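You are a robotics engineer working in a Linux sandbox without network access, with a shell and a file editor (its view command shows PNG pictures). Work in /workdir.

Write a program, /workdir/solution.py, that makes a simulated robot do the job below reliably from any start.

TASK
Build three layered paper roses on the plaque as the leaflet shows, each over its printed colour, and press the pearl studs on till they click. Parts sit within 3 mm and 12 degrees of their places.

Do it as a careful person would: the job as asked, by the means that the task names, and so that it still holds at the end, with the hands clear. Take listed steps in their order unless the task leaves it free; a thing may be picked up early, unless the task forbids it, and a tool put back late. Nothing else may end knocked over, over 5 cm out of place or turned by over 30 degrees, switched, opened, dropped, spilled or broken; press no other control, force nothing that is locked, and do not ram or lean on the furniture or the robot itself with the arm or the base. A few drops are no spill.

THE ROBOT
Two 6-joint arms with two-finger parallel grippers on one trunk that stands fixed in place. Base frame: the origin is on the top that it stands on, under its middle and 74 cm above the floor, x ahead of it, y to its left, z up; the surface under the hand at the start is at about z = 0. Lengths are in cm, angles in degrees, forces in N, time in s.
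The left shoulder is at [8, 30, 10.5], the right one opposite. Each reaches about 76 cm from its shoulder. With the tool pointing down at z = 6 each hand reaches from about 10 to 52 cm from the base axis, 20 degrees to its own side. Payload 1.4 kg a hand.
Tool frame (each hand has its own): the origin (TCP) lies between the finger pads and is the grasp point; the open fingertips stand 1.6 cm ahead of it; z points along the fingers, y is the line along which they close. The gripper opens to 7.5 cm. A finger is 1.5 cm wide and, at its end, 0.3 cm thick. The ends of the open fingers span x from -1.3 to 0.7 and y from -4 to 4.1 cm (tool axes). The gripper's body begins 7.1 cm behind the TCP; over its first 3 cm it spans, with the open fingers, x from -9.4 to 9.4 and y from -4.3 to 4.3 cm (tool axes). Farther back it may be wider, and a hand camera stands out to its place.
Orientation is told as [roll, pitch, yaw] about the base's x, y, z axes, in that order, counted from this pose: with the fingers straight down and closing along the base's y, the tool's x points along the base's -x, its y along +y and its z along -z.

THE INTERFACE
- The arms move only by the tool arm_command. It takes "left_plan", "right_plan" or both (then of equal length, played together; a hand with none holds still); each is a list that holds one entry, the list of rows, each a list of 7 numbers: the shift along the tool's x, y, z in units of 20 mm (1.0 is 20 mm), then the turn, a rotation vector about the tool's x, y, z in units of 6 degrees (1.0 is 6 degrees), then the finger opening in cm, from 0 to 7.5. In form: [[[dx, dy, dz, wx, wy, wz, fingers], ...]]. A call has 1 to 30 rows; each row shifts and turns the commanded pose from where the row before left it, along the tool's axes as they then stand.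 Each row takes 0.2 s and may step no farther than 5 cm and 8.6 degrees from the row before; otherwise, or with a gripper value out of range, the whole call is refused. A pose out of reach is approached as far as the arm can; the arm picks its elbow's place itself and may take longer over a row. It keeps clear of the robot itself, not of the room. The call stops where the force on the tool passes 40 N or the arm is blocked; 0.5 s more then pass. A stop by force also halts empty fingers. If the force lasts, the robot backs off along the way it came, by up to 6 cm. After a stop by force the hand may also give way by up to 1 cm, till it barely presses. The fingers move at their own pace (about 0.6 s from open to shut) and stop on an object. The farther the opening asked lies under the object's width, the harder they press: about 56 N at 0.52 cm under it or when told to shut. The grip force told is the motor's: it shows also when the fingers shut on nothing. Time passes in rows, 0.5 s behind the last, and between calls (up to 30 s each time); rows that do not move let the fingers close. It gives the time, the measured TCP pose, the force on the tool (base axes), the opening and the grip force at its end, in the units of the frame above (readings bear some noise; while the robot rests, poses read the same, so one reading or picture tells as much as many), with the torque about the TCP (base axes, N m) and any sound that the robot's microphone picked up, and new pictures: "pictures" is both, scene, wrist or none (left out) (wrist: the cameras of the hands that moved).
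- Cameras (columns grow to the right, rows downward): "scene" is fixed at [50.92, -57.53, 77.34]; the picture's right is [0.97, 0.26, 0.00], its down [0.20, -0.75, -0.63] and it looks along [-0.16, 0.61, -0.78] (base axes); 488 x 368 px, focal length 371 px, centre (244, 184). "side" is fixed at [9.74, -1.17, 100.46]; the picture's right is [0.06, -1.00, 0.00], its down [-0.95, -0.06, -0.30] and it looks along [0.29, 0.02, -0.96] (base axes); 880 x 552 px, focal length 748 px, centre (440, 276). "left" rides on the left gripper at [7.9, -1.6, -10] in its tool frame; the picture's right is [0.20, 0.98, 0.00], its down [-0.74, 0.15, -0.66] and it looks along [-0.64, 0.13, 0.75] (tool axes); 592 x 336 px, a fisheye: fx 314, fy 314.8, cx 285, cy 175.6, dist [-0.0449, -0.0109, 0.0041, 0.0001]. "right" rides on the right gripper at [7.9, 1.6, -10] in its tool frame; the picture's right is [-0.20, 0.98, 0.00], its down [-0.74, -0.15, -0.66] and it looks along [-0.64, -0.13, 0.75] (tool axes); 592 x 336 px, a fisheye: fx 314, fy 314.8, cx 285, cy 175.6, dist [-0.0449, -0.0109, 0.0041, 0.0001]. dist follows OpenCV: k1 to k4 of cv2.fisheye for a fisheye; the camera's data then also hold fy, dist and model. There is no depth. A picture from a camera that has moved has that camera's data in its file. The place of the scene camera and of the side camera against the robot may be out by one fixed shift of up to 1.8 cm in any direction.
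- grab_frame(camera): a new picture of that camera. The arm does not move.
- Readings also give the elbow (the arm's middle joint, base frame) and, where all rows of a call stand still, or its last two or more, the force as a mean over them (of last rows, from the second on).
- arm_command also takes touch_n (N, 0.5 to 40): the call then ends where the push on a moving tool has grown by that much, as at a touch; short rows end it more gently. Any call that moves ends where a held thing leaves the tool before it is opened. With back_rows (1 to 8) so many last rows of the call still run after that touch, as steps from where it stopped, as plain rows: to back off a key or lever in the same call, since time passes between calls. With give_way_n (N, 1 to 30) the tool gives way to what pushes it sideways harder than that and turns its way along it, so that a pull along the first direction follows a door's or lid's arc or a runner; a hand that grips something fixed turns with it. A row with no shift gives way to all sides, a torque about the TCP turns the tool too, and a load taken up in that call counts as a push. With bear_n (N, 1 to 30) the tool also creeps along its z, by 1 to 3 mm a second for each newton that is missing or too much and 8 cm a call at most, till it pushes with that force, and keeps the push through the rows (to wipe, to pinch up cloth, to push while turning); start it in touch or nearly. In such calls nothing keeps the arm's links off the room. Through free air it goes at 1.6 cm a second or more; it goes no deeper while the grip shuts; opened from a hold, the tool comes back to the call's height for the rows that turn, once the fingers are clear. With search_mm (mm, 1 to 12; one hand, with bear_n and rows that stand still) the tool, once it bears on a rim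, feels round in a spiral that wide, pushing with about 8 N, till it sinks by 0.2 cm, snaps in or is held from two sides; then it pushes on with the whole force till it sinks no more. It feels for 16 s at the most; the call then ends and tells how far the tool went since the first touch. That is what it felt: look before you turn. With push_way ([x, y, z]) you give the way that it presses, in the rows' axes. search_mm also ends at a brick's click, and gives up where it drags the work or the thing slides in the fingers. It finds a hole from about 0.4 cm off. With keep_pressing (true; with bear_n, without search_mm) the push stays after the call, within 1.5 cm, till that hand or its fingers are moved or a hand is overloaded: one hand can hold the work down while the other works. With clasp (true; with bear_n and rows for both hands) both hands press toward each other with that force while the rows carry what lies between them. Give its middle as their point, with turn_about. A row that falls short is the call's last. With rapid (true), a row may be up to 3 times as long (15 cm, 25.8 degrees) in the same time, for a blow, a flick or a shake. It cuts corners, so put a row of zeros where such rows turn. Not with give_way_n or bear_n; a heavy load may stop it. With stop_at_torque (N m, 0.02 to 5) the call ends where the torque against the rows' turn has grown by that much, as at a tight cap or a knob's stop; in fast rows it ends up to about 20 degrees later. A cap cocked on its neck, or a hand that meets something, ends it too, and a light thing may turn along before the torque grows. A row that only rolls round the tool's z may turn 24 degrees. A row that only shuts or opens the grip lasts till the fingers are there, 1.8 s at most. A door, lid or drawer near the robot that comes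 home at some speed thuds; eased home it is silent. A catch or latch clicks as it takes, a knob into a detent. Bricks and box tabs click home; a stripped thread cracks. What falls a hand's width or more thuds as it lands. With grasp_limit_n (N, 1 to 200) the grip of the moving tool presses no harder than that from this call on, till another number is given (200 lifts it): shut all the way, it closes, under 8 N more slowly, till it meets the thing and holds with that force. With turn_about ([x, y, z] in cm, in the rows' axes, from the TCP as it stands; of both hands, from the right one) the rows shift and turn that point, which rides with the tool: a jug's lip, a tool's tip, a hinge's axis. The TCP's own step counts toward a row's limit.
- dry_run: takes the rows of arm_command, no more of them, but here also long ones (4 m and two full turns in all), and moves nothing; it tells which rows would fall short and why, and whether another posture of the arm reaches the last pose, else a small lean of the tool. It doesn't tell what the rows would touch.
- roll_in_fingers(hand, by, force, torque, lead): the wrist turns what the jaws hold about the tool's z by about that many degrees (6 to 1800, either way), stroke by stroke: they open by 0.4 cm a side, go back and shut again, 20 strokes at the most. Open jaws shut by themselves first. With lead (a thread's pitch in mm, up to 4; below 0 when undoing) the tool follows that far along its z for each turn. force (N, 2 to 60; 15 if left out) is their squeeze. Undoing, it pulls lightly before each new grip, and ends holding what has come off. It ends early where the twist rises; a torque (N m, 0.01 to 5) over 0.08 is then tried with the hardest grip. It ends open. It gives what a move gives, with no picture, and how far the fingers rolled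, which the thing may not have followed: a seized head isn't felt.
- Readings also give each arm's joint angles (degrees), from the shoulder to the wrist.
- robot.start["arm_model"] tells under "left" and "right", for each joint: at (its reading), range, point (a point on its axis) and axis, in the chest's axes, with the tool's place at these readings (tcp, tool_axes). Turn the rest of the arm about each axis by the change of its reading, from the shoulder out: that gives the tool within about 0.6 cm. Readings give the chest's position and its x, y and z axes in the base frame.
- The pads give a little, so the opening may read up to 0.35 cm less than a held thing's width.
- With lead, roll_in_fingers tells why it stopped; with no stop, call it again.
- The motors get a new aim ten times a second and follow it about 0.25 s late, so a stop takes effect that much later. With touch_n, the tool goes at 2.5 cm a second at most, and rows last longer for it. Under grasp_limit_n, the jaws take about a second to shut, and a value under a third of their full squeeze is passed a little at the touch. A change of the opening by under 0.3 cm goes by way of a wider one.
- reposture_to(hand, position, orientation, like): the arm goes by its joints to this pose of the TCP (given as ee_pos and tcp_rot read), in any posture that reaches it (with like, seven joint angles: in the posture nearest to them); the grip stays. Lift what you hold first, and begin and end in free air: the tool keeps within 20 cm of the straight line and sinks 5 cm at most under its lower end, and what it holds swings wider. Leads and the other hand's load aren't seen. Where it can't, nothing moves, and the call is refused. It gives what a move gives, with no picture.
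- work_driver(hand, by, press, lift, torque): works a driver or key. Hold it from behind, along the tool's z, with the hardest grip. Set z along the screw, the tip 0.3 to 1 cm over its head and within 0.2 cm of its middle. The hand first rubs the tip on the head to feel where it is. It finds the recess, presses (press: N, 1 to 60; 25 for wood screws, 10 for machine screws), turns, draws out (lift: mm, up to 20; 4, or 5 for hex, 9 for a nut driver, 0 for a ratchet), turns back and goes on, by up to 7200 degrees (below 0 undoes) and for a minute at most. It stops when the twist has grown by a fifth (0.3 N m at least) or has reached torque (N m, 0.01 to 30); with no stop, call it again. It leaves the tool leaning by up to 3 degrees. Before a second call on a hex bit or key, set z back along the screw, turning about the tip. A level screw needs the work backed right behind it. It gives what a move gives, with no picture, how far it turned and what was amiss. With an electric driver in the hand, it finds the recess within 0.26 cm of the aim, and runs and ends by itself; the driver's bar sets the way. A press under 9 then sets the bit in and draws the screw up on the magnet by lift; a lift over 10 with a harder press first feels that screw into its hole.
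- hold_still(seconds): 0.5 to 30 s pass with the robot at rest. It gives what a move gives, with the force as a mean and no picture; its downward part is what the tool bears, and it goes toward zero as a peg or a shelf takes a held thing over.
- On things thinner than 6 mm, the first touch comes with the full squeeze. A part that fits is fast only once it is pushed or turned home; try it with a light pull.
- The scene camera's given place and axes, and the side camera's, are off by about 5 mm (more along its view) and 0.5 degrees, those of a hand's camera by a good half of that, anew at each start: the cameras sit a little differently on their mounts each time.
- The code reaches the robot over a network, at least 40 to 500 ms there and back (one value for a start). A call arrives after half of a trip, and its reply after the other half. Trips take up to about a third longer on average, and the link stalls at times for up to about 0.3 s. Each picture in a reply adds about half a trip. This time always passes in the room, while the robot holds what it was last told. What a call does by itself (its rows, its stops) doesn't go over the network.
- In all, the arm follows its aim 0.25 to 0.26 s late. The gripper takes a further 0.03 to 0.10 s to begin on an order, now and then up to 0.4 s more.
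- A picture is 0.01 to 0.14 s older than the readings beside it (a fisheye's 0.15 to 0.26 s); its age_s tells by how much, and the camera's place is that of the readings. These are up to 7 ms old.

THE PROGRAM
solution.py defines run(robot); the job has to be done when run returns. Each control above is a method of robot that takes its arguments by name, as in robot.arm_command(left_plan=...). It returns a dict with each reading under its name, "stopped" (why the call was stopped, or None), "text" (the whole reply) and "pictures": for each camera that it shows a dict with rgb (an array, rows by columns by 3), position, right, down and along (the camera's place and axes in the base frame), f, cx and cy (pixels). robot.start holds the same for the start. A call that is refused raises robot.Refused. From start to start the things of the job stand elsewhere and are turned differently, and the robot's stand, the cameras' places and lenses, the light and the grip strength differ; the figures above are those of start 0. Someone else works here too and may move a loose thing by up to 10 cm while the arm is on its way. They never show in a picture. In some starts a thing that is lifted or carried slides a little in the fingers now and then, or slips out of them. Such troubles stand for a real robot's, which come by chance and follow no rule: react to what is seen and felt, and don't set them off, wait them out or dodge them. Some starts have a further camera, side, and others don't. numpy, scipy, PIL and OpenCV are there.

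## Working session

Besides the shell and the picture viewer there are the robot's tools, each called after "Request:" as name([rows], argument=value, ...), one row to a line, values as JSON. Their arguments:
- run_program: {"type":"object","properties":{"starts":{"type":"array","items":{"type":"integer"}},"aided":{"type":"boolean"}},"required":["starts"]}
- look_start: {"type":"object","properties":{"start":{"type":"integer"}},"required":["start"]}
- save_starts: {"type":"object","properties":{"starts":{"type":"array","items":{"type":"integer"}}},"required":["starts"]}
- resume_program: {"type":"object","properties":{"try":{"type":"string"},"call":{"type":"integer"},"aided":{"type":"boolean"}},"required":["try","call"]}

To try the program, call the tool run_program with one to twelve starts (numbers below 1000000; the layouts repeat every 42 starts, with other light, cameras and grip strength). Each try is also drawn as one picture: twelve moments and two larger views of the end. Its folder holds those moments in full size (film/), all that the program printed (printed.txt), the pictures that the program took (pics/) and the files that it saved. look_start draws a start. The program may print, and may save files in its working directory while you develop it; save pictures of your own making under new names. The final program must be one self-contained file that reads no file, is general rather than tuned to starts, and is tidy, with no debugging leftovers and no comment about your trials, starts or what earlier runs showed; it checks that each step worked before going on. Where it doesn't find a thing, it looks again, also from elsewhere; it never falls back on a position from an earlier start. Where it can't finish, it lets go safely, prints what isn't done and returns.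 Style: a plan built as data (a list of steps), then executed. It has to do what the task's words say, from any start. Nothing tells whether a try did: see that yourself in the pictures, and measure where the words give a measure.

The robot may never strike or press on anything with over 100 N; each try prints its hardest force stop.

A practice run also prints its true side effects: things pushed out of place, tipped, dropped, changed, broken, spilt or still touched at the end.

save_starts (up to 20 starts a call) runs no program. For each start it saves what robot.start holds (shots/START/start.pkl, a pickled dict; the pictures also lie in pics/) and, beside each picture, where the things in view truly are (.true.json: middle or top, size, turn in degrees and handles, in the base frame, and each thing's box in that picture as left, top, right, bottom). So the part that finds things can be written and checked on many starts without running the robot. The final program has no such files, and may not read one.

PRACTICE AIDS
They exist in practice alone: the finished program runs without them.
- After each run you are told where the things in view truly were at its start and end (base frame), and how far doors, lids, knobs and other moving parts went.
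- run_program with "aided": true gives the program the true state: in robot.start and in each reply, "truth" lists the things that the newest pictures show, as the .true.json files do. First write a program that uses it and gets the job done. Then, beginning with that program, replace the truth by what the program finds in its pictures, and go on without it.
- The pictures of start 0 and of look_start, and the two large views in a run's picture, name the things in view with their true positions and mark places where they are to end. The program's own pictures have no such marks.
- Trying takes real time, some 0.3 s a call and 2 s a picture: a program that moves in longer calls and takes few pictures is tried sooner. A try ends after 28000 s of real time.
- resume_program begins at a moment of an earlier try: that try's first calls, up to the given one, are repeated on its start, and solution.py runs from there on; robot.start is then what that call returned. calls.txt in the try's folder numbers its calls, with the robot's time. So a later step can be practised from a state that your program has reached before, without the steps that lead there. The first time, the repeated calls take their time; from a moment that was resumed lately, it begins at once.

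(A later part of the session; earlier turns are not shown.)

```bash
cd /workdir && cat src/i_build.py
```

```text
# ---------------------------------------------------------------- keeping track of things

ROUGH_PLAQUE = (scatter(2, 0.07, 0.1), (12, 8, 4, 2))
KNOWN_PLAQUE = (scatter([0.5, 0.5, 0.2], 0.006, 0.02), (16, 8, 4, 2))


def overhead(tool):
    """The tool's pose straight above, at the height for travelling."""
    return raised(tool, max(2, TRAVEL_HEIGHT + 0.2 - carry(tool, TIP)[2]))


class Scout:
    """Moves the arms about and knows where the plaque and the loose parts are."""

    def __init__(self, robot):
        self.arms = left, right = Arm(robot, "left"), Arm(robot, "right")
        left.partner, right.partner = right, left
        self.room, self.parts = None, []
        self.built = {colour: [] for colour in PINS}

    def rest_pose(self, arm):
        return np.radians([65 * arm.linkage.side, 0, 85, 80, 0, 0])

    def park(self, arm):
        if abs(arm.joints - self.rest_pose(arm)).max() > 8 * DEG:
            self.travel(arm, self.rest_pose(arm))

    def travel(self, arm, joints, **options):
        """Takes an arm to these joints; where it finds no way, it draws in and tries once more."""
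        for _ in range(0 if joints is None else 2):
            arm.take_stock()
            route = next(filter(arm.can_follow, self.room.routes(arm, joints)), None)
            if route is None:
                arm.move(drawn_in(arm.joints, 1))
            elif arm.move(*route, **options):
                return
        raise Trouble(f"the {arm.name} arm has no way there")

    def go(self, arm, joints, **options):
        self.park(arm.partner)
        self.travel(arm, joints, **options)

    def see_plaque(self, view, guesses=()):
        """The plaque's pose in the camera frame and its spread, wherever it is in the view; or None."""
        heights = {colour: 0.6 * len(kinds) for colour, kinds in self.built.items()}
        return find_plaque(view, [*guesses, *spot_plaque(view, heights)], self.bare(), *ROUGH_PLAQUE)

    def bare(self):
        return [colour for colour, kinds in self.built.items() if len(kinds) < 2]

    def sweep(self, arm, way):
        """Raw pictures all around an arm, with its fingers at several openings."""
        side, views = arm.linkage.side, []
        for swing, opening in zip(np.linspace(110, -59, 8), (7.5, 7.5, 5, 2.5, 0, 0, 0, 0)):
            arm.move(np.radians([swing * side, 5, 73, 82, -35 * side * way, 90 * side * way]), opening=opening)
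            views.append(arm.snap())
        arm.move(self.rest_pose(arm))
        return views

    def survey(self):
        """Looks over the whole table, and calibrates both arms and their cameras on the plaque."""
        def sight(fresh, guesses=()):
            views.extend(fresh)
            fits = [(view, self.see_plaque(view, guesses)) for view in fresh]
            sightings.extend((view.arm, view.joints, *fit) for view, fit in fits if fit)

        def map_room():
            plaque = calibrate(self.arms, sightings)
            for view in views:
                view.frame = view.arm.tool_at(view.joints) @ view.arm.mount
            self.room = Room(views, [arm.linkage.base for arm in self.arms], plaque)

        views, sightings = [], []
        for arm in self.arms:
            arm.move(np.radians([0, 5, 73, 82, 0, 0]), self.rest_pose(arm))
        for arm in self.arms:
            raw = self.sweep(arm, 1)
            arm.mount, arm.balance = find_mount(arm.mount, raw), white_balance(raw)
            sight([arm.develop(view) for view in raw])
        for arm in self.arms:
            if not sightings:
                sight([arm.develop(view) for view in self.sweep(arm, -1)])
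        if not sightings:
            raise Trouble("the plaque isn't to be seen")
        map_room()
        for arm in self.arms:
            for joints in most_unlike(self.room.vantages(arm, self.room.plaque[:3, 3], (24, 32, 42))[:12], 3):
                self.go(arm, joints)
                sight([arm.look()], [self.room.plaque])
        map_room()
        for view in views:
            self.parts = merge(self.parts, spot_parts(view, self.room, self.built))

    def notice(self, view):
        """Brings the list of loose parts up to date with this view; gives the parts in it."""
        fit = self.see_plaque(view, [self.room.plaque])
        if fit and np.trace(fit[1][:2, :2]) < 0.15 ** 2:
            view.plaque = view.frame @ fit[0]
            if norm(offset(self.room.plaque, view.plaque) * [1, 1, 0, 0, 0, 10]) > 1.5:
                self.room.plaque = levelled(view.plaque, PLAQUE_TOP)
        found = spot_parts(view, self.room, self.built)
        self.parts = merge([part for part in self.parts if not plainly_in(view, part)], found)
        return found

    def look_at(self, place, arms, choice=0):
        """A view of this place from well above, by the nearest arm that can; or None."""
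        for arm in sorted(arms, key=lambda arm: norm(place[:2] - arm.linkage.base)):
            vantages = most_unlike(self.room.vantages(arm, place, (32, 26, 42))[:12], choice + 1)
            if vantages:
                self.go(arm, vantages[-1], opening=0, **({} if arm.load else {"grasp_limit_n": 200}))
                return arm.look()
        return None

    def lying(self, kind, tint):
        return sorted((part for part in self.parts if (part.kind, part.tint) == (kind, tint)), key=lambda part: -part.worth)

    def things(self, but=None):
        """Points on all that lies on the table."""
        loose = [carry(part.frame, part.shape.corners) for part in self.parts if part is not but]
        roses = [carry(self.room.plaque @ seat(kind, colour), SHAPES[kind].corners)
                 for colour, kinds in self.built.items() for kind in kinds]
        return np.concatenate([self.room.edges(), *loose, *roses])

    def search(self, kind, tint, near):
        """Looks for a part: at others of its tint that were poorly seen, then all over, from near outward."""
        doubtful = [part.place for part in self.parts if part.tint == tint and part.worth < 0.1]
        grid = [place for place in MAP[40::40, 20::40].reshape(-1, 3) if self.room.top[cells(place)]]
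        stops = [(near, 0), (near, 1)] + [(place, 0) for place in doubtful]
        stops += [(place, choice) for choice in (0, 1) for place in sorted(grid, key=lambda place: norm(place - near))]
        for place, choice in stops:
            view = self.look_at(place, self.arms, choice)
            if view and self.notice(view) and self.lying(kind, tint):
                return
        raise Hopeless("it isn't to be found")

    def refind_plaque(self, arm, first=0):
        """Looks from well above for the plaque, wherever it is by now; gives the view."""
        for choice in range(first, first + 3):
            view = self.look_at(self.room.plaque[:3, 3], [arm], choice)
            fit = view and self.see_plaque(view, [self.room.plaque])
            if fit:
                view.plaque = view.frame @ fit[0]
                self.room.plaque = levelled(view.plaque, PLAQUE_TOP)
                return view
        raise Trouble("the plaque isn't to be seen")

    def track_plaque(self, view):
        """Finds the plaque's pose as it is against the hand in this view; gives the view."""
        fit = find_plaque(view, [self.room.plaque], self.bare(), *KNOWN_PLAQUE)
        if not fit or np.trace(fit[1][:2, :2]) > 0.15 ** 2:
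            raise PlaqueMoved("the plaque isn't where it was")
        view.plaque = view.frame @ fit[0]
        self.room.plaque = levelled(view.plaque, PLAQUE_TOP)
        return view


# ---------------------------------------------------------------- building

# How deep a part goes on its pin, at least and at most, before it is let go, and how much the fingers open then.
Release = namedtuple("Release", "least most opening")
RELEASES = {"leaf": Release(0.85, 0.85, 0.6), "large": Release(0.7, 0.7, 0.8), "medium": Release(0.4, 0.62, 0.8),
            "small": Release(0.27, 0.42, 0.9), "stud": Release(0.26, 0.33, 0.45)}
# How much higher a layer is pinched on its pin, so that the fingertips stay above what lies below it.
HIGHER_ON_PIN = {"leaf": 0.1, "large": 0, "medium": 0.4, "small": 0.25}
MOST_TURN = 7 * DEG


class Builder(Scout):
    """Picks parts up and puts them on the pins."""

    def choose(self, kind, colour, habit):
        """The best grasp of a part for this pin, or None. habit favours grasps near the arm's present posture."""
        def cost(grasp):
            tried = sum(np.exp(-norm(grasp.joints - joints) ** 2 / 0.2) for joints in self.failed)
            return grasp.cost + habit * norm(grasp.joints - grasp.arm.joints) + 3 * tried

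        def total(order):
            first, *others = (ways[part][pin] for part, pin in zip(order, pins))
            return 1.02 * min(map(cost, first), default=50) + sum(min([50] + [g.cost for g in rest]) for rest in others)

        tint = tint_of(kind, colour)
        pins = [colour] + [pin for pin in PINS if pin != colour != tint and kind not in self.built[pin]]
        at_pin = {pin: {arm: stances(self.room, arm, kind, self.room.plaque @ on_tip(kind, pin), fine=True)
                        for arm in self.arms} for pin in pins}
        ways = {part: grasps(self.room, self.arms, part, self.things(but=part), at_pin)
                for part in self.lying(kind, tint)[:len(pins)]}
        part = min(itertools.permutations(ways), key=total)[0]
        self.last_seen = part.place
        easy = sorted((grasp for grasp in ways[part][colour] if grasp.cost < SLIDING), key=cost)[:12]
        grasp = next(filter(self.can_take, easy), None) if len(self.failed) < 3 else None
        if grasp is None:
            every = ways[part][colour] + slides(self.room, self.arms, part, self.things(but=part))
            grasp = next(filter(self.can_take, sorted(every, key=cost)[:60]), None)
        if grasp is None:
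            self.parts.remove(part)
        return grasp

    def can_take(self, grasp):
        """Whether the robot lets the arm go to a grasp, and a little nearer to its own body still."""
        arm, tool = grasp.arm, grasp.part.frame @ grasp.hold
        nearer = pose(at=1.2 * self.room.toward_robot(grasp.part.place) - 0.3 * Z) @ tool
        goals = [arm.approach(frame) for frame in (overhead(tool), overhead(nearer), nearer, tool)]
        self.park(arm.partner)
        return arm.can_follow([drawn_in(arm.joints, 1), drawn_in(grasp.joints, 1), *goals])

    def fetch(self, kind, colour):
        """Goes to a part for this pin and takes it, wherever it lies by now; gives the grasp."""
        tint, in_view = tint_of(kind, colour), []
        for attempt in range(10):
            if not self.lying(kind, tint):
                self.search(kind, tint, self.last_seen)
            grasp = self.choose(kind, colour, 0.1 + attempt ** 2 * bool(in_view))
            if grasp is None:
                in_view = []
                continue
            arm, tool = grasp.arm, grasp.part.frame @ grasp.hold
            above = arm.approach(overhead(tool))
            away = offset(arm.tool, arm.tool_at(above))
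            self.failed.append(grasp.joints)
            if grasp.part in in_view and norm(away[:3]) < 2.5 and norm(away[3:]) < 40 * DEG:
                (self.pick_up if grasp.shift is None else self.slide)(grasp)
                self.failed.clear()
                return grasp
            self.go(arm, above, opening=grasp.grip.opening, grasp_limit_n=200)
            self.failed.pop()
            self.parts.remove(grasp.part)
            in_view = self.notice(arm.look())
        raise Trouble("no hand gets to it")

    def reach_down(self, grasp, on_plaque=None):
        """Lowers the fingers to their place at a part, which is loose or has a pose on the plaque; gives the part."""
        arm, part = grasp.arm, grasp.part
        for _ in range(3):
            arm.move(arm.approach(raised(part.frame @ grasp.hold, 1.5)), opening=grasp.grip.opening)
            if on_plaque is None:
                part = part.refit(arm.look(), scatter([0.15, 0.15, 0.04], 0.01, 0.02))
            else:
                part.frame = self.track_plaque(arm.look()).plaque @ on_plaque
            if part is None:
                raise Trouble("it isn't under the hand")
            goal = carry(part.frame @ grasp.hold, TIP)
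            if norm((goal - carry(arm.tool, TIP))[:2]) < 0.6:
                break
        arm.creep(TIP, goal + Z * 0.45, ANY_WAY, 0.25, 2, 0.7)
        arm.creep(TIP, goal, ANY_WAY, 0.11, 4, 0.2 * grasp.grip.depth)
        arm.relax()
        if not arm.creep(TIP, goal, ANY_WAY, 0.35, 2, 0.2):
            arm.relax()
            raise Trouble("the fingers don't get down to it")
        return part

    def slide(self, grasp):
        arm, part = grasp.arm, self.reach_down(grasp)
        steps = np.linspace(0, grasp.shift, int(norm(grasp.shift) / 0.6))
        goals = [arm.joints] * 5 + [arm.approach(pose(at=step) @ arm.tool) for step in steps[1:]]
        arm.move(*goals, bear_n=2, push_way=(-arm.tool[2, :3]).tolist())
        arm.take_stock()
        self.rise(arm)
        grasp.part.frame = pose(at=grasp.shift) @ part.frame

    def pick_up(self, grasp):
        arm, part, grip = grasp.arm, self.reach_down(grasp), grasp.grip
        held = inverse(arm.tool) @ part.frame
        held[:3, 3] -= Y * carry(held, Z * grip.height)[1]
        before, narrowest = arm.tool, GRIPS[part.kind].width
        for _ in range(3):
            arm.command([], opening=0, rest=8, grasp_limit_n=grip.force)
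            if arm.width < narrowest + 0.15:
                break
        if not narrowest - 0.45 < arm.width < grip.width + 0.45:
            raise Trouble("the fingers missed it")
        self.parts.remove(grasp.part)
        arm.load, arm.held = part, held
        self.watch_load(arm, np.hypot([0.15, 0.06, 0.04], offset(before, arm.tool)[:3]), 3 * DEG, 0)
        self.first_held = arm.held
        arm.move(arm.approach(raised(arm.tool, 1.5)), arm.approach(overhead(arm.tool)))
        self.watch_load(arm)

    def watch_load(self, arm, shift=(0.1, 0.04, 0.3), tilt=6 * DEG, least=0.8):
        """Looks how the part sits in the fingers; a change under least pixels is noise. Gives the view."""
        part = arm.load
        if arm.width < 0.3:
            arm.lose_load()
        view = arm.look()
        part.frame = arm.tool @ arm.held
        tilt = tilt if part.shape.lobes else 0.005
        axes = block_diag(*[arm.held[:3, :3]] * 2)
        fitted = part.refit(view, axes.T @ scatter(shift, tilt, tilt) @ axes)
        if fitted:
            before, after = (view.pixels(carry(state.frame, part.shape.corners)) for state in (part, fitted))
            if norm(after - before, axis=1).mean() > least:
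                arm.load, arm.held = fitted, inverse(arm.tool) @ fitted.frame
        return view

    def let_go(self, arm):
        arm.relax()
        opening = min(arm.width + RELEASES[arm.load.kind].opening, WIDE_OPEN)
        for _ in range(3):
            arm.command([], opening=opening, rest=4)
            if arm.width > opening - 0.15:
                break
        arm.load = None
        self.rise(arm)

    def rise(self, arm):
        arm.creep(TIP, carry(arm.tool, TIP) + Z * 1.2, ANY_WAY, 0.5, 2)
        arm.move(arm.approach(raised(overhead(arm.tool), 0.5), 45 * DEG))

    def set_down(self, arm, colour):
        """Lays the held part on free ground from where it can be taken to its pin."""
        def cost(frame):
            tool = frame @ inverse(arm.held)
            free = hand_room(tool, things) > 1 and finger_room(tool, GRIPS[part.kind], things, -1) > 0.6
            return effort(self.room, arm, tool, arm.width) if free else np.inf

        part, pin, things = arm.load, carry(self.room.plaque, [*PINS[colour], 0]), self.things()
        taker = min(self.arms, key=lambda other: abs(norm(pin[:2] - other.linkage.base) - 28))
        for spot in free_spots(self.room, self.parts, [arm, taker], pin):
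            frame = min((pose(turn(Z * angle * DEG), spot) for angle in range(0, 360, 20)), key=cost)
            if cost(frame) < 4:
                break
        else:
            raise Trouble("there is no room to set it down")
        self.go(arm, arm.approach(overhead(frame @ inverse(arm.held))))
        self.watch_load(arm)
        arm.move(arm.approach(raised(frame, 0.8) @ inverse(arm.held)))
        arm.settle(raised(frame, 0.05) @ inverse(arm.held), 1, 0.1, arm.held[:3, 3], tries=4)
        self.let_go(arm)
        self.parts.append(Part(part.kind, part.tint, frame, 0.15))

    def sight_pin(self, arm, colour):
        """Where the pin's tip is from the held part's hole."""
        view, part = self.watch_load(arm), arm.load
        if part.kind == "stud":
            shifted = norm(offset(self.first_held, arm.held)[:3]) > 0.2 and "snap" not in arm.sounds
        else:
            shifted = part.kind != "leaf" and hole_shift(view, inverse(arm.mount) @ arm.held) > 0.17
        if shifted:
            raise Trouble("it has shifted in the fingers")
        view.free &= 1 - cv2.dilate(silhouette(view, part.shape, part.frame), np.ones((9, 9)))
        return carry(self.track_plaque(view).plaque, [*PINS[colour], PIN_HEIGHT]) - (arm.tool @ arm.held)[:3, 3]

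    def shift_load(self, arm, shift, means, within, tries=8):
        hole = arm.held[:3, 3]
        return arm.creep(hole, carry(arm.tool, hole) + shift, means, within, tries)

    def bring_over_pin(self, arm, colour):
        """Takes the held part, turned as the leaflet shows, to just over the tip of its pin."""
        def over(height):
            tip = self.room.plaque @ on_tip(arm.load.kind, colour)
            tools = [tip @ pose(turn(Z * angle)) @ inverse(arm.held) for angle in np.arange(0, 6.28, period)]
            costs = [effort(self.room, arm, tool, arm.width, 2 * DEG) + habit * norm(offset(arm.tool, tool)[3:])
                     for tool in tools]
            if min(costs) == np.inf:
                raise Trouble("the hand can't bring it to the pin as it holds it")
            return raised(tools[np.argmin(costs)], height)

        period, habit = arm.load.shape.period, 0
        for _ in range(3):
            self.go(arm, arm.approach(overhead(over(0) @ pose(at=-2.5 * X))))
            try:
                self.sight_pin(arm, colour)
                break
            except PlaqueMoved:
                self.refind_plaque(arm)
        habit = 5
        arm.move(arm.approach(over(1.5)))
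        arm.settle(over(1.1), 0.2, 0.25, arm.held[:3, 3], tries=3)
        arm.relax()

    def line_up(self, arm, colour):
        """Steers the hole onto the arc along which the shoulder lowers it to the pin; gives the way left."""
        for _ in range(7):
            tip, way = self.sight_pin(arm, colour), arm.jacobian(arm.held[:3, 3])[:3, 1]
            miss = tip - way * tip[2] / way[2]
            if tip[2] > -0.25 and norm(miss) > 0.15:
                self.shift_load(arm, tip + Z * 0.5, UPRIGHT, 0.15, 3)
            elif tip[2] < -0.85:
                self.shift_load(arm, miss, SIDEWAYS, 0.08, 4)
                self.shift_load(arm, tip + Z * 0.6, UPRIGHT, 0.22, 2)
            else:
                self.shift_load(arm, miss, SIDEWAYS, 0.04)
                if norm(miss) < 0.1:
                    break
        return tip

    def headroom(self, arm):
        """How deep the held part can go on its pin before the fingertips come near the petals below."""
        level = list(SHAPES).index(arm.load.kind) - 1
        below = HUB_HEIGHT * level + list(SHAPES.values())[level].height if level >= 0 else 0
        fingers = carry(arm.tool, finger_points(arm.width + RELEASES[arm.load.kind].opening))
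        return PIN_HEIGHT + fingers[:, 2].min() - (arm.tool @ arm.held)[2, 3] - below - 0.28

    def thread(self, arm, colour):
        """Slips the held part over the tip of its pin."""
        least, most, _ = RELEASES[arm.load.kind]
        for _ in range(3):
            self.bring_over_pin(arm, colour)
            self.shift_load(arm, self.line_up(arm, colour) - Z * min(0.18, least / 2), UPRIGHT, 0.15, 2)
            depth = np.clip(self.headroom(arm), least, most)
            self.shift_load(arm, self.sight_pin(arm, colour) - Z * depth, ANY_WAY, 0.09, 3 * ("snap" not in arm.sounds))
            if "snap" in arm.sounds:
                return
            tip = self.sight_pin(arm, colour)
            if tip[2] > max(0.7 * depth - 0.05, 0.15) and norm(tip[:2]) < 0.25 and lean(arm.tool @ arm.held) < 12 * DEG:
                self.shift_load(arm, Z * max(0, tip[2] - max(self.headroom(arm), least)), UPRIGHT, 0.1, 2)
                return
            self.shift_load(arm, Z * 1.0, UPRIGHT, 0.3, 3)
        raise Trouble("it doesn't go over the pin")

    def confirm(self, arm, kind, colour):
        """Makes sure that a part sits on its pin, from here or else from farther off; gives how far it is turned."""
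        for attempt in range(3):
            try:
                view = self.refind_plaque(arm, attempt - 1) if attempt else self.track_plaque(arm.look())
            except PlaqueMoved:
                continue
            seated = view.plaque @ raised(seat(kind, colour), 0.15 * (kind == "stud"))
            support, turned = rim_support(view, SHAPES[kind], inverse(view.frame) @ seated)
            if support > 0.7:
                return turned
        raise Dropped("it doesn't sit on its pin", carry(self.room.plaque, [*PINS[colour], 0]))

    def straighten(self, kind, colour, turned):
        """Pinches a layer that is turned on its pin and turns it back; gives the arm that did."""
        on_plaque = seat(kind, colour) @ pose(turn(Z * turned))
        part = Part(kind, tint_of(kind, colour), self.room.plaque @ on_plaque, 1)
        things, grip, ways = self.things(), GRIPS[kind], []
        things = things[norm((things - part.place)[:, :2], axis=1) > 3.7]
        for arm in self.arms:
            for (tilt, around), cost in stances(self.room, arm, kind, part.frame, fine=True).items():
                holding = raised(hold(kind, tilt, around), HIGHER_ON_PIN[kind])
                cost += 3 * TILTS[tilt] + 30 * max(0, 0.85 - finger_room(part.frame @ holding, grip, things, 0)) ** 2
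                ways.append(Grasp(cost, arm, part, grip, holding, None))
        if not ways:
            raise Trouble("no hand gets to it")
        grasp = min(ways, key=lambda way: way.cost)
        arm = grasp.arm
        self.go(arm, arm.approach(overhead(part.frame @ grasp.hold)), opening=grip.opening, grasp_limit_n=200)
        frame = self.reach_down(grasp, on_plaque).frame
        arm.command([], opening=0, rest=8, grasp_limit_n=3)
        goals = [frame @ pose(turn(-Z * turned * share)) @ inverse(frame) @ arm.tool for share in (0.25, 0.5, 0.75, 1)]
        arm.move(*map(arm.approach, goals))
        arm.load, arm.held = part, inverse(grasp.hold)
        self.let_go(arm)
        return arm

    def press(self, arm, colour):
        """Leans on a stud with the shut fingertips, a little harder each time, till it clicks."""
        top = np.r_[PINS[colour], PIN_HEIGHT + SHAPES["stud"].height - 0.35]
        point = np.array([0.05 - np.clip(1.2 * arm.tool[2, 0], -0.4, 0.4), 0, FINGERTIP])
        tool = pose(arm.tool, carry(self.room.plaque, top)) @ pose(at=-point)
        arm.command([], opening=0, rest=4)
        arm.move(arm.approach(raised(tool, 1.1)))
        arm.relax()
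        for _ in range(3):
            goal, way = carry(self.track_plaque(arm.look()).plaque, top), arm.jacobian(point)[:3, 1]
            above = goal + way * (carry(arm.tool, point) - goal)[2] / way[2]
            near = norm(above - carry(arm.tool, point)) < 0.4
            arm.creep(point, above, SIDEWAYS, 0.07)
            if near:
                break
        arm.creep(point, goal, UPRIGHT, 0.15, 2)
        for _ in range(16):
            if "snap" not in arm.sounds:
                arm.command([arm.aim - arm.jacobian(point)[2] * [0, 1, 1, 0, 0, 0] * 0.011 * DEG])
        arm.relax()
        self.rise(arm)
        if "snap" not in arm.sounds:
            raise Trouble("the stud didn't click")

    def back_off(self, colour):
        """After a mishap: lifts both hands clear and lays down what they hold."""
        for arm in self.arms:
            if carry(arm.tool, TIP)[2] < TRAVEL_HEIGHT - 0.8:
                if not arm.load and arm.opening < arm.width - 0.5:
                    arm.command([], opening=arm.width + 1, rest=4)
                self.rise(arm)
            if arm.load:
                self.set_down(arm, colour)

    def mount(self, kind, colour):
        """Puts one part on its pin."""
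        if len(self.built[colour]) != list(SHAPES).index(kind):
            raise Hopeless("the part below it is missing")
        self.last_seen, self.failed = self.room.plaque[:3, 3], []
        for _ in range(12):
            try:
                self.back_off(colour)
                grasp = self.fetch(kind, colour)
                if not grasp.direct:
                    continue
                arm = grasp.arm
                arm.sounds = ""
                self.thread(arm, colour)
                self.let_go(arm)
                turned = self.confirm(arm, kind, colour)
                self.built[colour].append(kind)
                break
            except Trouble as trouble:
                print(f"{colour} {kind}: {trouble}; trying again")
                if isinstance(trouble, Dropped):
                    self.last_seen = trouble.place
        else:
            self.back_off(colour)
            raise Hopeless("it didn't get on its pin")
        for _ in range(3):
            if abs(turned) > MOST_TURN:
                turned = self.confirm(self.straighten(kind, colour, turned), kind, colour)
        if kind == "stud" and "snap" not in arm.sounds:
            self.press(arm, colour)
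            self.confirm(arm, kind, colour)

    def finish(self):
        for arm in self.arms:
            self.park(arm)


PLAN = [(Builder.survey, ()),
        *[(Builder.mount, (kind, colour)) for kind in ("leaf", "large", "medium", "small", "stud") for colour in PINS],
        (Builder.finish, ())]


def run(robot):
    builder = Builder(robot)
    for action, details in PLAN:
        try:
            action(builder, *details)
        except (Trouble, Hopeless, robot.Refused) as reason:
            print(f"Not done: {action.__name__} {' '.join(details)}: {reason}")
            if builder.room is None:
                return
```

Request:
run_program(starts=[1,5,9,35,36,20], aided=true)

```text
start 1: the program ran to its end; ended at 1290 s after 856 calls; force stops 0; side effects: none; picture: runs/029_start1/film.png
truly, at the start (base frame, cm): rose plaque middle [19.5, -0.4, 2.0], turned -42.0 degrees; paper leaf pair middle [15.4, 31.1, 0.4], turned 124.0 degrees; large pink petal layer middle [32.8, 29.6, 1.2], turned -90.0 degrees; medium pink petal layer middle [20.8, -17.6, 1.2], turned -171.0 degrees; small pink petal layer middle [12.0, -19.1, 0.6], turned -49.0 degrees; paper leaf pair middle [34.2, 38.9, 0.4], turned -171.0 degrees; large yellow petal layer middle [53.5, 31.4, 0.8], turned 179.0 degrees; medium yellow petal layer middle [31.2, -23.8, 1.2], turned 94.0 degrees; small yellow petal layer middle [39.6, -28.3, 1.0], turned 105.0 degrees; paper leaf pair middle [40.7, 27.8, 0.8], turned -135.0 degrees; large purple petal layer middle [12.3, 21.3, 0.8], turned 109.0 degrees; medium purple petal layer middle [37.2, -4.1, 0.8], turned 105.0 degrees; small purple petal layer middle [41.6, -39.9, 0.6], turned -117.0 degrees;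 pearl stud middle [28.1, -42.5, 0.7], turned -114.0 degrees; pearl stud middle [42.9, -5.7, 0.7], turned -130.0 degrees; pearl stud middle [40.4, 1.1, 0.7], turned 50.0 degrees
truly, at the end (base frame, cm): rose plaque middle [19.5, -0.4, 2.0], turned -42.0 degrees; paper leaf pair middle [13.4, 33.3, 0.4], turned 125.0 degrees; large pink petal layer middle [32.7, 29.6, 1.2], turned -90.0 degrees; medium pink petal layer middle [20.8, -17.6, 1.2], turned -171.0 degrees; small pink petal layer middle [12.0, -19.1, 0.6], turned -49.0 degrees; paper leaf pair middle [20.7, 0.9, 2.0], turned 144.0 degrees; large yellow petal layer middle [20.7, 0.9, 2.9], turned 139.0 degrees; medium yellow petal layer middle [20.7, 0.9, 3.3], turned 174.0 degrees; small yellow petal layer middle [20.7, 0.9, 3.6], turned 138.0 degrees; paper leaf pair middle [25.1, -5.9, 2.0], turned 83.0 degrees; large purple petal layer middle [25.0, -5.9, 2.9], turned -149.0 degrees; medium purple petal layer middle [25.1, -5.9, 3.3], turned 104.0 degrees; small purple petal layer middle [25.0, -5.9, 3.6], turned -76.0 degrees; pearl stud middle [25.1, -5.9, 4.2], turned -36.0 degrees; pearl stud middle [20.7, 0.9, 4.2], turned -141.0 degrees; pearl stud middle [40.4, 1.1, 0.7], turned 50.0 degrees
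pink leaf: the fingers don't get down to it; trying again
Not done: mount leaf pink: it didn't get on its pin
Not done: mount large pink: the part below it is missing
purple large: it slipped out of the fingers; trying again
Not done: mount medium pink: the part below it is missing
Not done: mount small pink: the part below it is missing
Not done: mount stud pink: the part below it is missing
END (10, ['leaf yellow 0.04 -4'])
cpu 124 pics 175

start 5: the program crashed; ended at 1110 s after 837 calls; force stops 0; side effects: none; picture: runs/029_start5/film.png
truly, at the start (base frame, cm): rose plaque middle [34.6, -4.7, 2.0], turned -90.0 degrees; paper leaf pair middle [22.1, -5.2, 0.4], turned -2.0 degrees; large pink petal layer middle [39.4, 17.5, 1.2], turned 176.0 degrees; medium pink petal layer middle [37.1, -27.7, 1.2], turned -89.0 degrees; small pink petal layer middle [18.7, -12.1, 0.6], turned -120.0 degrees; paper leaf pair middle [20.2, 6.0, 0.4], turned -111.0 degrees; large yellow petal layer middle [48.6, 28.2, 1.3], turned -159.0 degrees; medium yellow petal layer middle [43.1, -43.9, 0.8], turned 144.0 degrees; small yellow petal layer middle [60.9, -39.3, 0.6], turned 41.0 degrees; paper leaf pair middle [32.6, 28.4, 0.8], turned -1.0 degrees; large purple petal layer middle [16.7, 25.0, 0.8], turned 36.0 degrees; medium purple petal layer middle [25.0, -34.0, 1.2], turned -5.0 degrees; small purple petal layer middle [23.6, -17.8, 0.6], turned 83.0 degrees; pearl stud middle [29.4, -30.7, 1.1], turned 107.0 degrees; pearl stud middle [44.3, -2.1, 0.7], turned 104.0 degrees; pearl stud middle [51.9, -3.7, 0.7], turned 107.0 degrees
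truly, at the end (base frame, cm): rose plaque middle [34.5, -4.8, 2.0], turned -90.0 degrees; paper leaf pair middle [36.3, -4.8, 2.0], turned 100.0 degrees; large pink petal layer middle [34.2, 3.1, 2.9], turned 163.0 degrees; medium pink petal layer middle [34.2, 3.1, 3.3], turned -155.0 degrees; small pink petal layer middle [34.2, 3.0, 3.7], turned -51.0 degrees; paper leaf pair middle [34.2, 3.1, 2.0], turned 146.0 degrees; large yellow petal layer middle [36.3, -4.7, 2.9], turned 90.0 degrees; medium yellow petal layer middle [36.4, -4.8, 3.3], turned -162.0 degrees; small yellow petal layer middle [36.4, -4.7, 3.6], turned 18.0 degrees; paper leaf pair middle [34.1, -12.6, 2.0], turned -145.0 degrees; large purple petal layer middle [34.1, -12.6, 2.9], turned -126.0 degrees; medium purple petal layer middle [34.1, -12.5, 3.3], turned 54.0 degrees; small purple petal layer middle [34.1, -12.5, 3.6], turned 90.0 degrees; pearl stud middle [29.4, -30.7, 1.1], turned 107.0 degrees; pearl stud middle [44.3, -2.1, 0.7], turned 104.0 degrees; pearl stud middle [33.7, 2.4, 4.3], turned 157.0 degrees
END (13, ['medium pink 0.14 7', 'stud pink 0.75 0'])
cpu 81 pics 185
Traceback (most recent call last):
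  File "solution.py", line 1993, in run
    try: _run(Tap(robot))
         ~~~~^^^^^^^^^^^^
  File "solution.py", line 1903, in run
    action(builder, *details)
    ~~~~~~^^^^^^^^^^^^^^^^^^^
  File "solution.py", line 1932, in g
    try: r=f(s,*a,**k)
           ~^^^^^^^^^^
  File "solution.py", line 1872, in mount
    turned = self.confirm(arm, kind, colour)
  File "solution.py", line 1932, in g
    try: r=f(s,*a,**k)
           ~^^^^^^^^^^
  File "solution.py", line 1790, in confirm
    view = self.refind_plaque(arm, attempt - 1) if attempt else self.track_plaque(arm.look())
           ~~~~~~~~~~~~~~~~~~^^^^^^^^^^^^^^^^^^
  File "solution.py", line 1936, in g
    if after: after(s,r,*a)
              ~~~~~^^^^^^^^
TypeError: <lambda>() takes 3 positional arguments but 4 were given

start 9: the program ran to its end; ended at 4229 s after 2262 calls; force stops 0; side effects: none; picture: runs/029_start9/film.png
truly, at the start (base frame, cm): rose plaque middle [31.8, 15.5, 2.0], turned -114.0 degrees; paper leaf pair middle [14.0, 34.8, 0.4], turned -96.0 degrees; large pink petal layer middle [37.8, 44.6, 1.2], turned -90.0 degrees; medium pink petal layer middle [10.2, -5.8, 0.8], turned 105.0 degrees; small pink petal layer middle [42.0, -6.5, 1.0], turned -159.0 degrees; paper leaf pair middle [41.2, 35.4, 0.8], turned -24.0 degrees; large yellow petal layer middle [60.4, 44.7, 0.8], turned -6.0 degrees; medium yellow petal layer middle [13.2, -15.7, 0.8], turned 72.0 degrees; small yellow petal layer middle [50.6, 4.9, 0.6], turned -84.0 degrees; paper leaf pair middle [50.1, 22.3, 0.4], turned 57.0 degrees; large purple petal layer middle [44.2, 53.0, 0.8], turned -87.0 degrees; medium purple petal layer middle [36.6, -27.2, 0.8], turned -20.0 degrees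; small purple petal layer middle [47.7, -25.4, 0.6], turned 117.0 degrees; pearl stud middle [24.0, -16.4, 1.1], turned 120.0 degrees; pearl stud middle [32.9, -9.1, 1.1], turned -46.0 degrees; pearl stud middle [31.6, -14.9, 1.1], turned 14.0 degrees
truly, at the end (base frame, cm): rose plaque middle [31.9, 15.7, 2.0], turned -113.0 degrees; paper leaf pair middle [13.8, 34.2, 0.4], turned -97.0 degrees; large pink petal layer middle [34.6, 23.1, 2.9], turned -165.0 degrees; medium pink petal layer middle [34.6, 23.1, 3.3], turned -161.0 degrees; small pink petal layer middle [34.7, 23.0, 3.6], turned 1.0 degrees; paper leaf pair middle [34.6, 23.1, 2.0], turned -54.0 degrees; large yellow petal layer middle [33.5, 15.0, 2.9], turned -77.0 degrees; medium yellow petal layer middle [37.8, 10.1, 1.1], turned 74.0 degrees; small yellow petal layer middle [50.6, 4.9, 0.6], turned -84.0 degrees; paper leaf pair middle [33.5, 15.0, 2.0], turned 76.0 degrees; large purple petal layer middle [44.2, 53.0, 0.8], turned -87.0 degrees; medium purple petal layer middle [36.6, -27.2, 0.8], turned -20.0 degrees; small purple petal layer middle [47.7, -25.4, 0.6], turned 117.0 degrees; pearl stud middle [24.0, -16.4, 1.1], turned 120.0 degrees; pearl stud middle [34.6, 23.1, 4.2], turned 82.0 degrees; pearl stud middle [31.6, -14.9, 1.1], turned 14.0 degrees
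purple leaf: the fingers don't get down to it; trying again
Not done: mount leaf purple: it didn't get on its pin
Not done: mount large purple: the part below it is missing
Not done: mount medium pink: it slipped out of the fingers
yellow medium: it slipped out of the fingers; trying again
yellow medium: no hand gets to it; trying again
yellow medium: no hand gets to it; trying again
yellow medium: no hand gets to it; trying again
yellow medium: no hand gets to it; trying again
yellow medium: no hand gets to it; trying again
yellow medium: no hand gets to it; trying again
yellow medium: no hand gets to it; trying again
yellow medium: no hand gets to it; trying again
yellow medium: no hand gets to it; trying again
yellow medium: no hand gets to it; trying again
yellow medium: no hand gets to it; trying again
Not done: mount medium yellow: it didn't get on its pin
Not done: mount medium purple: the part below it is missing
Not done: mount small yellow: the part below it is missing
Not done: mount small purple: the part below it is missing
pink stud: it has shifted in the fingers; trying again
Not done: mount stud yellow: the part below it is missing
Not done: mount stud purple: the part below it is missing
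END (7, ['leaf pink 0.07 4', 'large pink 0.07 -16', 'medium pink 0.07 24', 'small pink 0.13 6'])
cpu 422 pics 488

start 35: the program ran to its end; ended at 1419 s after 994 calls; force stops 0; side effects: none; picture: runs/029_start35/film.png
truly, at the start (base frame, cm): rose plaque middle [31.3, 25.6, 2.0], turned -53.0 degrees; paper leaf pair middle [13.1, 36.9, 0.4], turned -73.0 degrees; large pink petal layer middle [37.8, 54.6, 1.2], turned -90.0 degrees; medium pink petal layer middle [36.8, 5.0, 1.2], turned -79.0 degrees; small pink petal layer middle [48.9, 24.7, 0.6], turned -164.0 degrees; paper leaf pair middle [29.6, 54.8, 0.8], turned 1.0 degrees; large yellow petal layer middle [56.4, 57.8, 0.8], turned 58.0 degrees; medium yellow petal layer middle [40.5, -14.8, 0.8], turned -138.0 degrees; small yellow petal layer middle [21.2, -5.0, 0.7], turned 128.0 degrees; paper leaf pair middle [47.8, 56.2, 0.8], turned 81.0 degrees; large purple petal layer middle [11.6, 49.5, 0.8], turned 160.0 degrees; medium purple petal layer middle [54.4, -16.2, 0.8], turned 33.0 degrees; small purple petal layer middle [14.4, 7.9, 0.6], turned -134.0 degrees; pearl stud middle [58.5, -3.9, 0.7], turned -79.0 degrees; pearl stud middle [34.4, -5.6, 1.1], turned 9.0 degrees; pearl stud middle [31.1, 0.1, 1.1], turned 79.0 degrees
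truly, at the end (base frame, cm): rose plaque middle [31.3, 25.6, 2.0], turned -53.0 degrees; paper leaf pair middle [32.7, 26.7, 2.0], turned 135.0 degrees; large pink petal layer middle [26.3, 31.6, 2.9], turned -154.0 degrees; medium pink petal layer middle [26.3, 31.6, 3.3], turned -52.0 degrees; small pink petal layer middle [26.3, 31.6, 3.6], turned -18.0 degrees; paper leaf pair middle [26.3, 31.6, 2.0], turned -38.0 degrees; large yellow petal layer middle [32.7, 26.7, 2.9], turned 55.0 degrees; medium yellow petal layer middle [32.7, 26.7, 3.3], turned -54.0 degrees; small yellow petal layer middle [32.7, 26.6, 3.6], turned 127.0 degrees; paper leaf pair middle [35.7, 19.1, 2.0], turned -111.0 degrees; large purple petal layer middle [35.6, 19.1, 2.9], turned 54.0 degrees; medium purple petal layer middle [35.6, 19.1, 3.3], turned -126.0 degrees; small purple petal layer middle [35.7, 19.1, 3.6], turned -90.0 degrees; pearl stud middle [35.6, 19.1, 4.2], turned 37.0 degrees; pearl stud middle [32.7, 26.7, 4.2], turned 106.0 degrees; pearl stud middle [26.3, 31.6, 4.2], turned 106.0 degrees
Not done: mount small pink: it slipped out of the fingers
END (15, ['leaf pink 0.02 -40', 'large pink 0.02 7'])
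cpu 92 pics 221

start 36: the program ran to its end; ended at 4170 s after 2907 calls; force stops 0; side effects: none; picture: runs/029_start36/film.png
truly, at the start (base frame, cm): rose plaque middle [29.4, 5.6, 2.0], turned -25.0 degrees; paper leaf pair middle [28.9, 25.9, 0.8], turned 43.0 degrees; large pink petal layer middle [15.7, 28.9, 1.3], turned -179.0 degrees; medium pink petal layer middle [30.4, -34.1, 0.8], turned 159.0 degrees; small pink petal layer middle [13.1, -25.5, 0.6], turned -169.0 degrees; paper leaf pair middle [58.7, 33.2, 0.4], turned 2.0 degrees; large yellow petal layer middle [36.5, 37.9, 1.2], turned -87.0 degrees; medium yellow petal layer middle [44.0, -18.0, 1.2], turned -52.0 degrees; small yellow petal layer middle [19.9, -12.4, 1.1], turned -88.0 degrees; paper leaf pair middle [38.2, 26.5, 0.8], turned 3.0 degrees; large purple petal layer middle [18.6, 37.6, 1.3], turned -160.0 degrees; medium purple petal layer middle [35.9, -26.3, 1.2], turned -129.0 degrees; small purple petal layer middle [30.9, -19.3, 1.0], turned 130.0 degrees; pearl stud middle [18.9, -22.6, 1.1], turned 35.0 degrees; pearl stud middle [42.9, -8.7, 0.7], turned 38.0 degrees; pearl stud middle [34.9, -14.5, 1.1], turned -51.0 degrees
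truly, at the end (base frame, cm): rose plaque middle [29.2, 5.7, 2.0], turned -25.0 degrees; paper leaf pair middle [30.0, 7.3, 2.0], turned -14.0 degrees; large pink petal layer middle [22.0, 8.7, 2.9], turned -144.0 degrees; medium pink petal layer middle [22.0, 8.7, 3.3], turned -31.0 degrees; small pink petal layer middle [22.0, 8.7, 3.7], turned 158.0 degrees; paper leaf pair middle [36.2, 2.1, 2.0], turned -80.0 degrees; large yellow petal layer middle [30.1, 7.3, 2.9], turned 162.0 degrees; small yellow petal layer middle [31.2, 7.8, 3.8], turned 134.0 degrees; paper leaf pair middle [22.0, 8.7, 2.0], turned -141.0 degrees; large purple petal layer middle [36.1, 2.0, 2.9], turned 168.0 degrees; medium purple petal layer middle [36.1, 2.0, 3.3], turned 140.0 degrees; small purple petal layer middle [34.8, 11.5, 4.6], turned 125.0 degrees; pearl stud middle [21.1, 3.3, 2.3], turned 101.0 degrees; pearl stud middle [42.9, -8.7, 0.7], turned 38.0 degrees; pearl stud middle [44.5, 22.2, 1.7], turned -41.0 degrees; letter s block middle [23.8, 52.8, 1.6], turned -80.0 degrees
pink leaf: it isn't under the hand; trying again
yellow small: it slipped out of the fingers; trying again
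yellow small: it has shifted in the fingers; trying again
yellow small: it slipped out of the fingers; trying again
Not done: mount small yellow: it isn't to be found
purple small: it isn't under the hand; trying again
purple small: no hand gets to it; trying again
purple small: no hand gets to it; trying again
purple small: no hand gets to it; trying again
purple small: no hand gets to it; trying again
purple small: no hand gets to it; trying again
purple small: no hand gets to it; trying again
purple small: no hand gets to it; trying again
purple small: no hand gets to it; trying again
purple small: no hand gets to it; trying again
purple small: no hand gets to it; trying again
purple small: no hand gets to it; trying again
Not done: mount small purple: it didn't get on its pin
pink stud: it isn't under the hand; trying again
pink stud: the fingers don't get down to it; trying again
pink stud: the fingers don't get down to it; trying again
pink stud: no hand gets to it; trying again
pink stud: the fingers don't get down to it; trying again
pink stud: the fingers don't get down to it; trying again
pink stud: it isn't under the hand; trying again
pink stud: the fingers don't get down to it; trying again
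pink stud: the fingers don't get down to it; trying again
pink stud: the plaque isn't to be seen; trying again
pink stud: the plaque isn't to be seen; trying again
pink stud: it slipped out of the fingers; trying again
Not done: mount stud pink: it didn't get on its pin
Not done: mount stud yellow: the part below it is missing
Not done: mount stud purple: the part below it is missing
END (11, ['leaf pink 0.08 9', 'large pink 0.08 -11', 'large yellow 0.14 7', 'large purple 0.04 13', 'medium pink 0.08 -6', 'medium yellow 0.25 6', 'medium purple 0.04 21', 'small yellow 1.34 -21'])
cpu 501 pics 552

start 20: the program ran to its end; ended at 2192 s after 1509 calls; force stops 0; side effects: none; picture: runs/029_start20/film.png
truly, at the start (base frame, cm): rose plaque middle [30.8, -9.5, 2.0], turned -90.0 degrees; paper leaf pair middle [17.2, -5.0, 0.4], turned 119.0 degrees; large pink petal layer middle [30.3, 21.4, 1.2], turned 15.0 degrees; medium pink petal layer middle [30.1, -30.3, 1.2], turned 0.0 degrees; paper leaf pair middle [41.5, 9.8, 0.8], turned 179.0 degrees; large yellow petal layer middle [41.5, 22.1, 1.2], turned -166.0 degrees; medium yellow petal layer middle [43.8, -35.4, 1.2], turned 112.0 degrees; small yellow petal layer middle [45.3, 1.1, 0.6], turned 103.0 degrees; paper leaf pair middle [52.4, 24.5, 0.4], turned 174.0 degrees; large purple petal layer middle [20.4, 20.7, 1.2], turned -15.0 degrees; medium purple petal layer middle [24.9, -39.5, 1.2], turned -90.0 degrees; small purple petal layer middle [15.3, -13.5, 0.6], turned 0.0 degrees; pearl stud middle [22.7, -33.6, 1.1], turned -55.0 degrees; pearl stud middle [36.8, -25.1, 0.8], turned 67.0 degrees; pearl stud middle [40.4, -7.3, 0.7], turned -107.0 degrees; letter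 e block middle [41.8, 37.8, 1.6], turned -79.0 degrees
truly, at the end (base frame, cm): rose plaque middle [31.0, -9.3, 2.0], turned -91.0 degrees; paper leaf pair middle [30.4, -17.1, 2.0], turned 35.0 degrees; large pink petal layer middle [30.8, -1.5, 2.9], turned 80.0 degrees; medium pink petal layer middle [30.7, -1.5, 3.3], turned -6.0 degrees; small pink petal layer middle [30.8, -1.5, 3.6], turned 88.0 degrees; paper leaf pair middle [30.8, -1.5, 2.0], turned 140.0 degrees; large yellow petal layer middle [32.8, -9.3, 2.9], turned 17.0 degrees; medium yellow petal layer middle [32.8, -9.4, 3.3], turned -163.0 degrees; small yellow petal layer middle [32.8, -9.3, 3.6], turned 161.0 degrees; paper leaf pair middle [32.8, -9.3, 2.0], turned 98.0 degrees; large purple petal layer middle [30.5, -17.1, 2.9], turned -56.0 degrees; medium purple petal layer middle [30.5, -17.1, 3.3], turned -19.0 degrees; small purple petal layer middle [30.5, -17.1, 3.6], turned -57.0 degrees; pearl stud middle [32.8, -9.3, 4.2], turned 44.0 degrees; pearl stud middle [36.8, -25.1, 0.8], turned 67.0 degrees; pearl stud middle [30.8, -1.5, 4.2], turned -79.0 degrees
purple stud: no hand gets to it; trying again
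purple stud: no hand gets to it; trying again
purple stud: no hand gets to it; trying again
purple stud: no hand gets to it; trying again
purple stud: no hand gets to it; trying again
purple stud: no hand gets to it; trying again
purple stud: no hand gets to it; trying again
purple stud: no hand gets to it; trying again
purple stud: no hand gets to it; trying again
purple stud: no hand gets to it; trying again
purple stud: no hand gets to it; trying again
purple stud: no hand gets to it; trying again
Not done: mount stud purple: it didn't get on its pin
END (14, ['leaf pink 0.06 -4', 'large pink 0.06 -9', 'medium pink 0.04 13'])
cpu 247 pics 342
```

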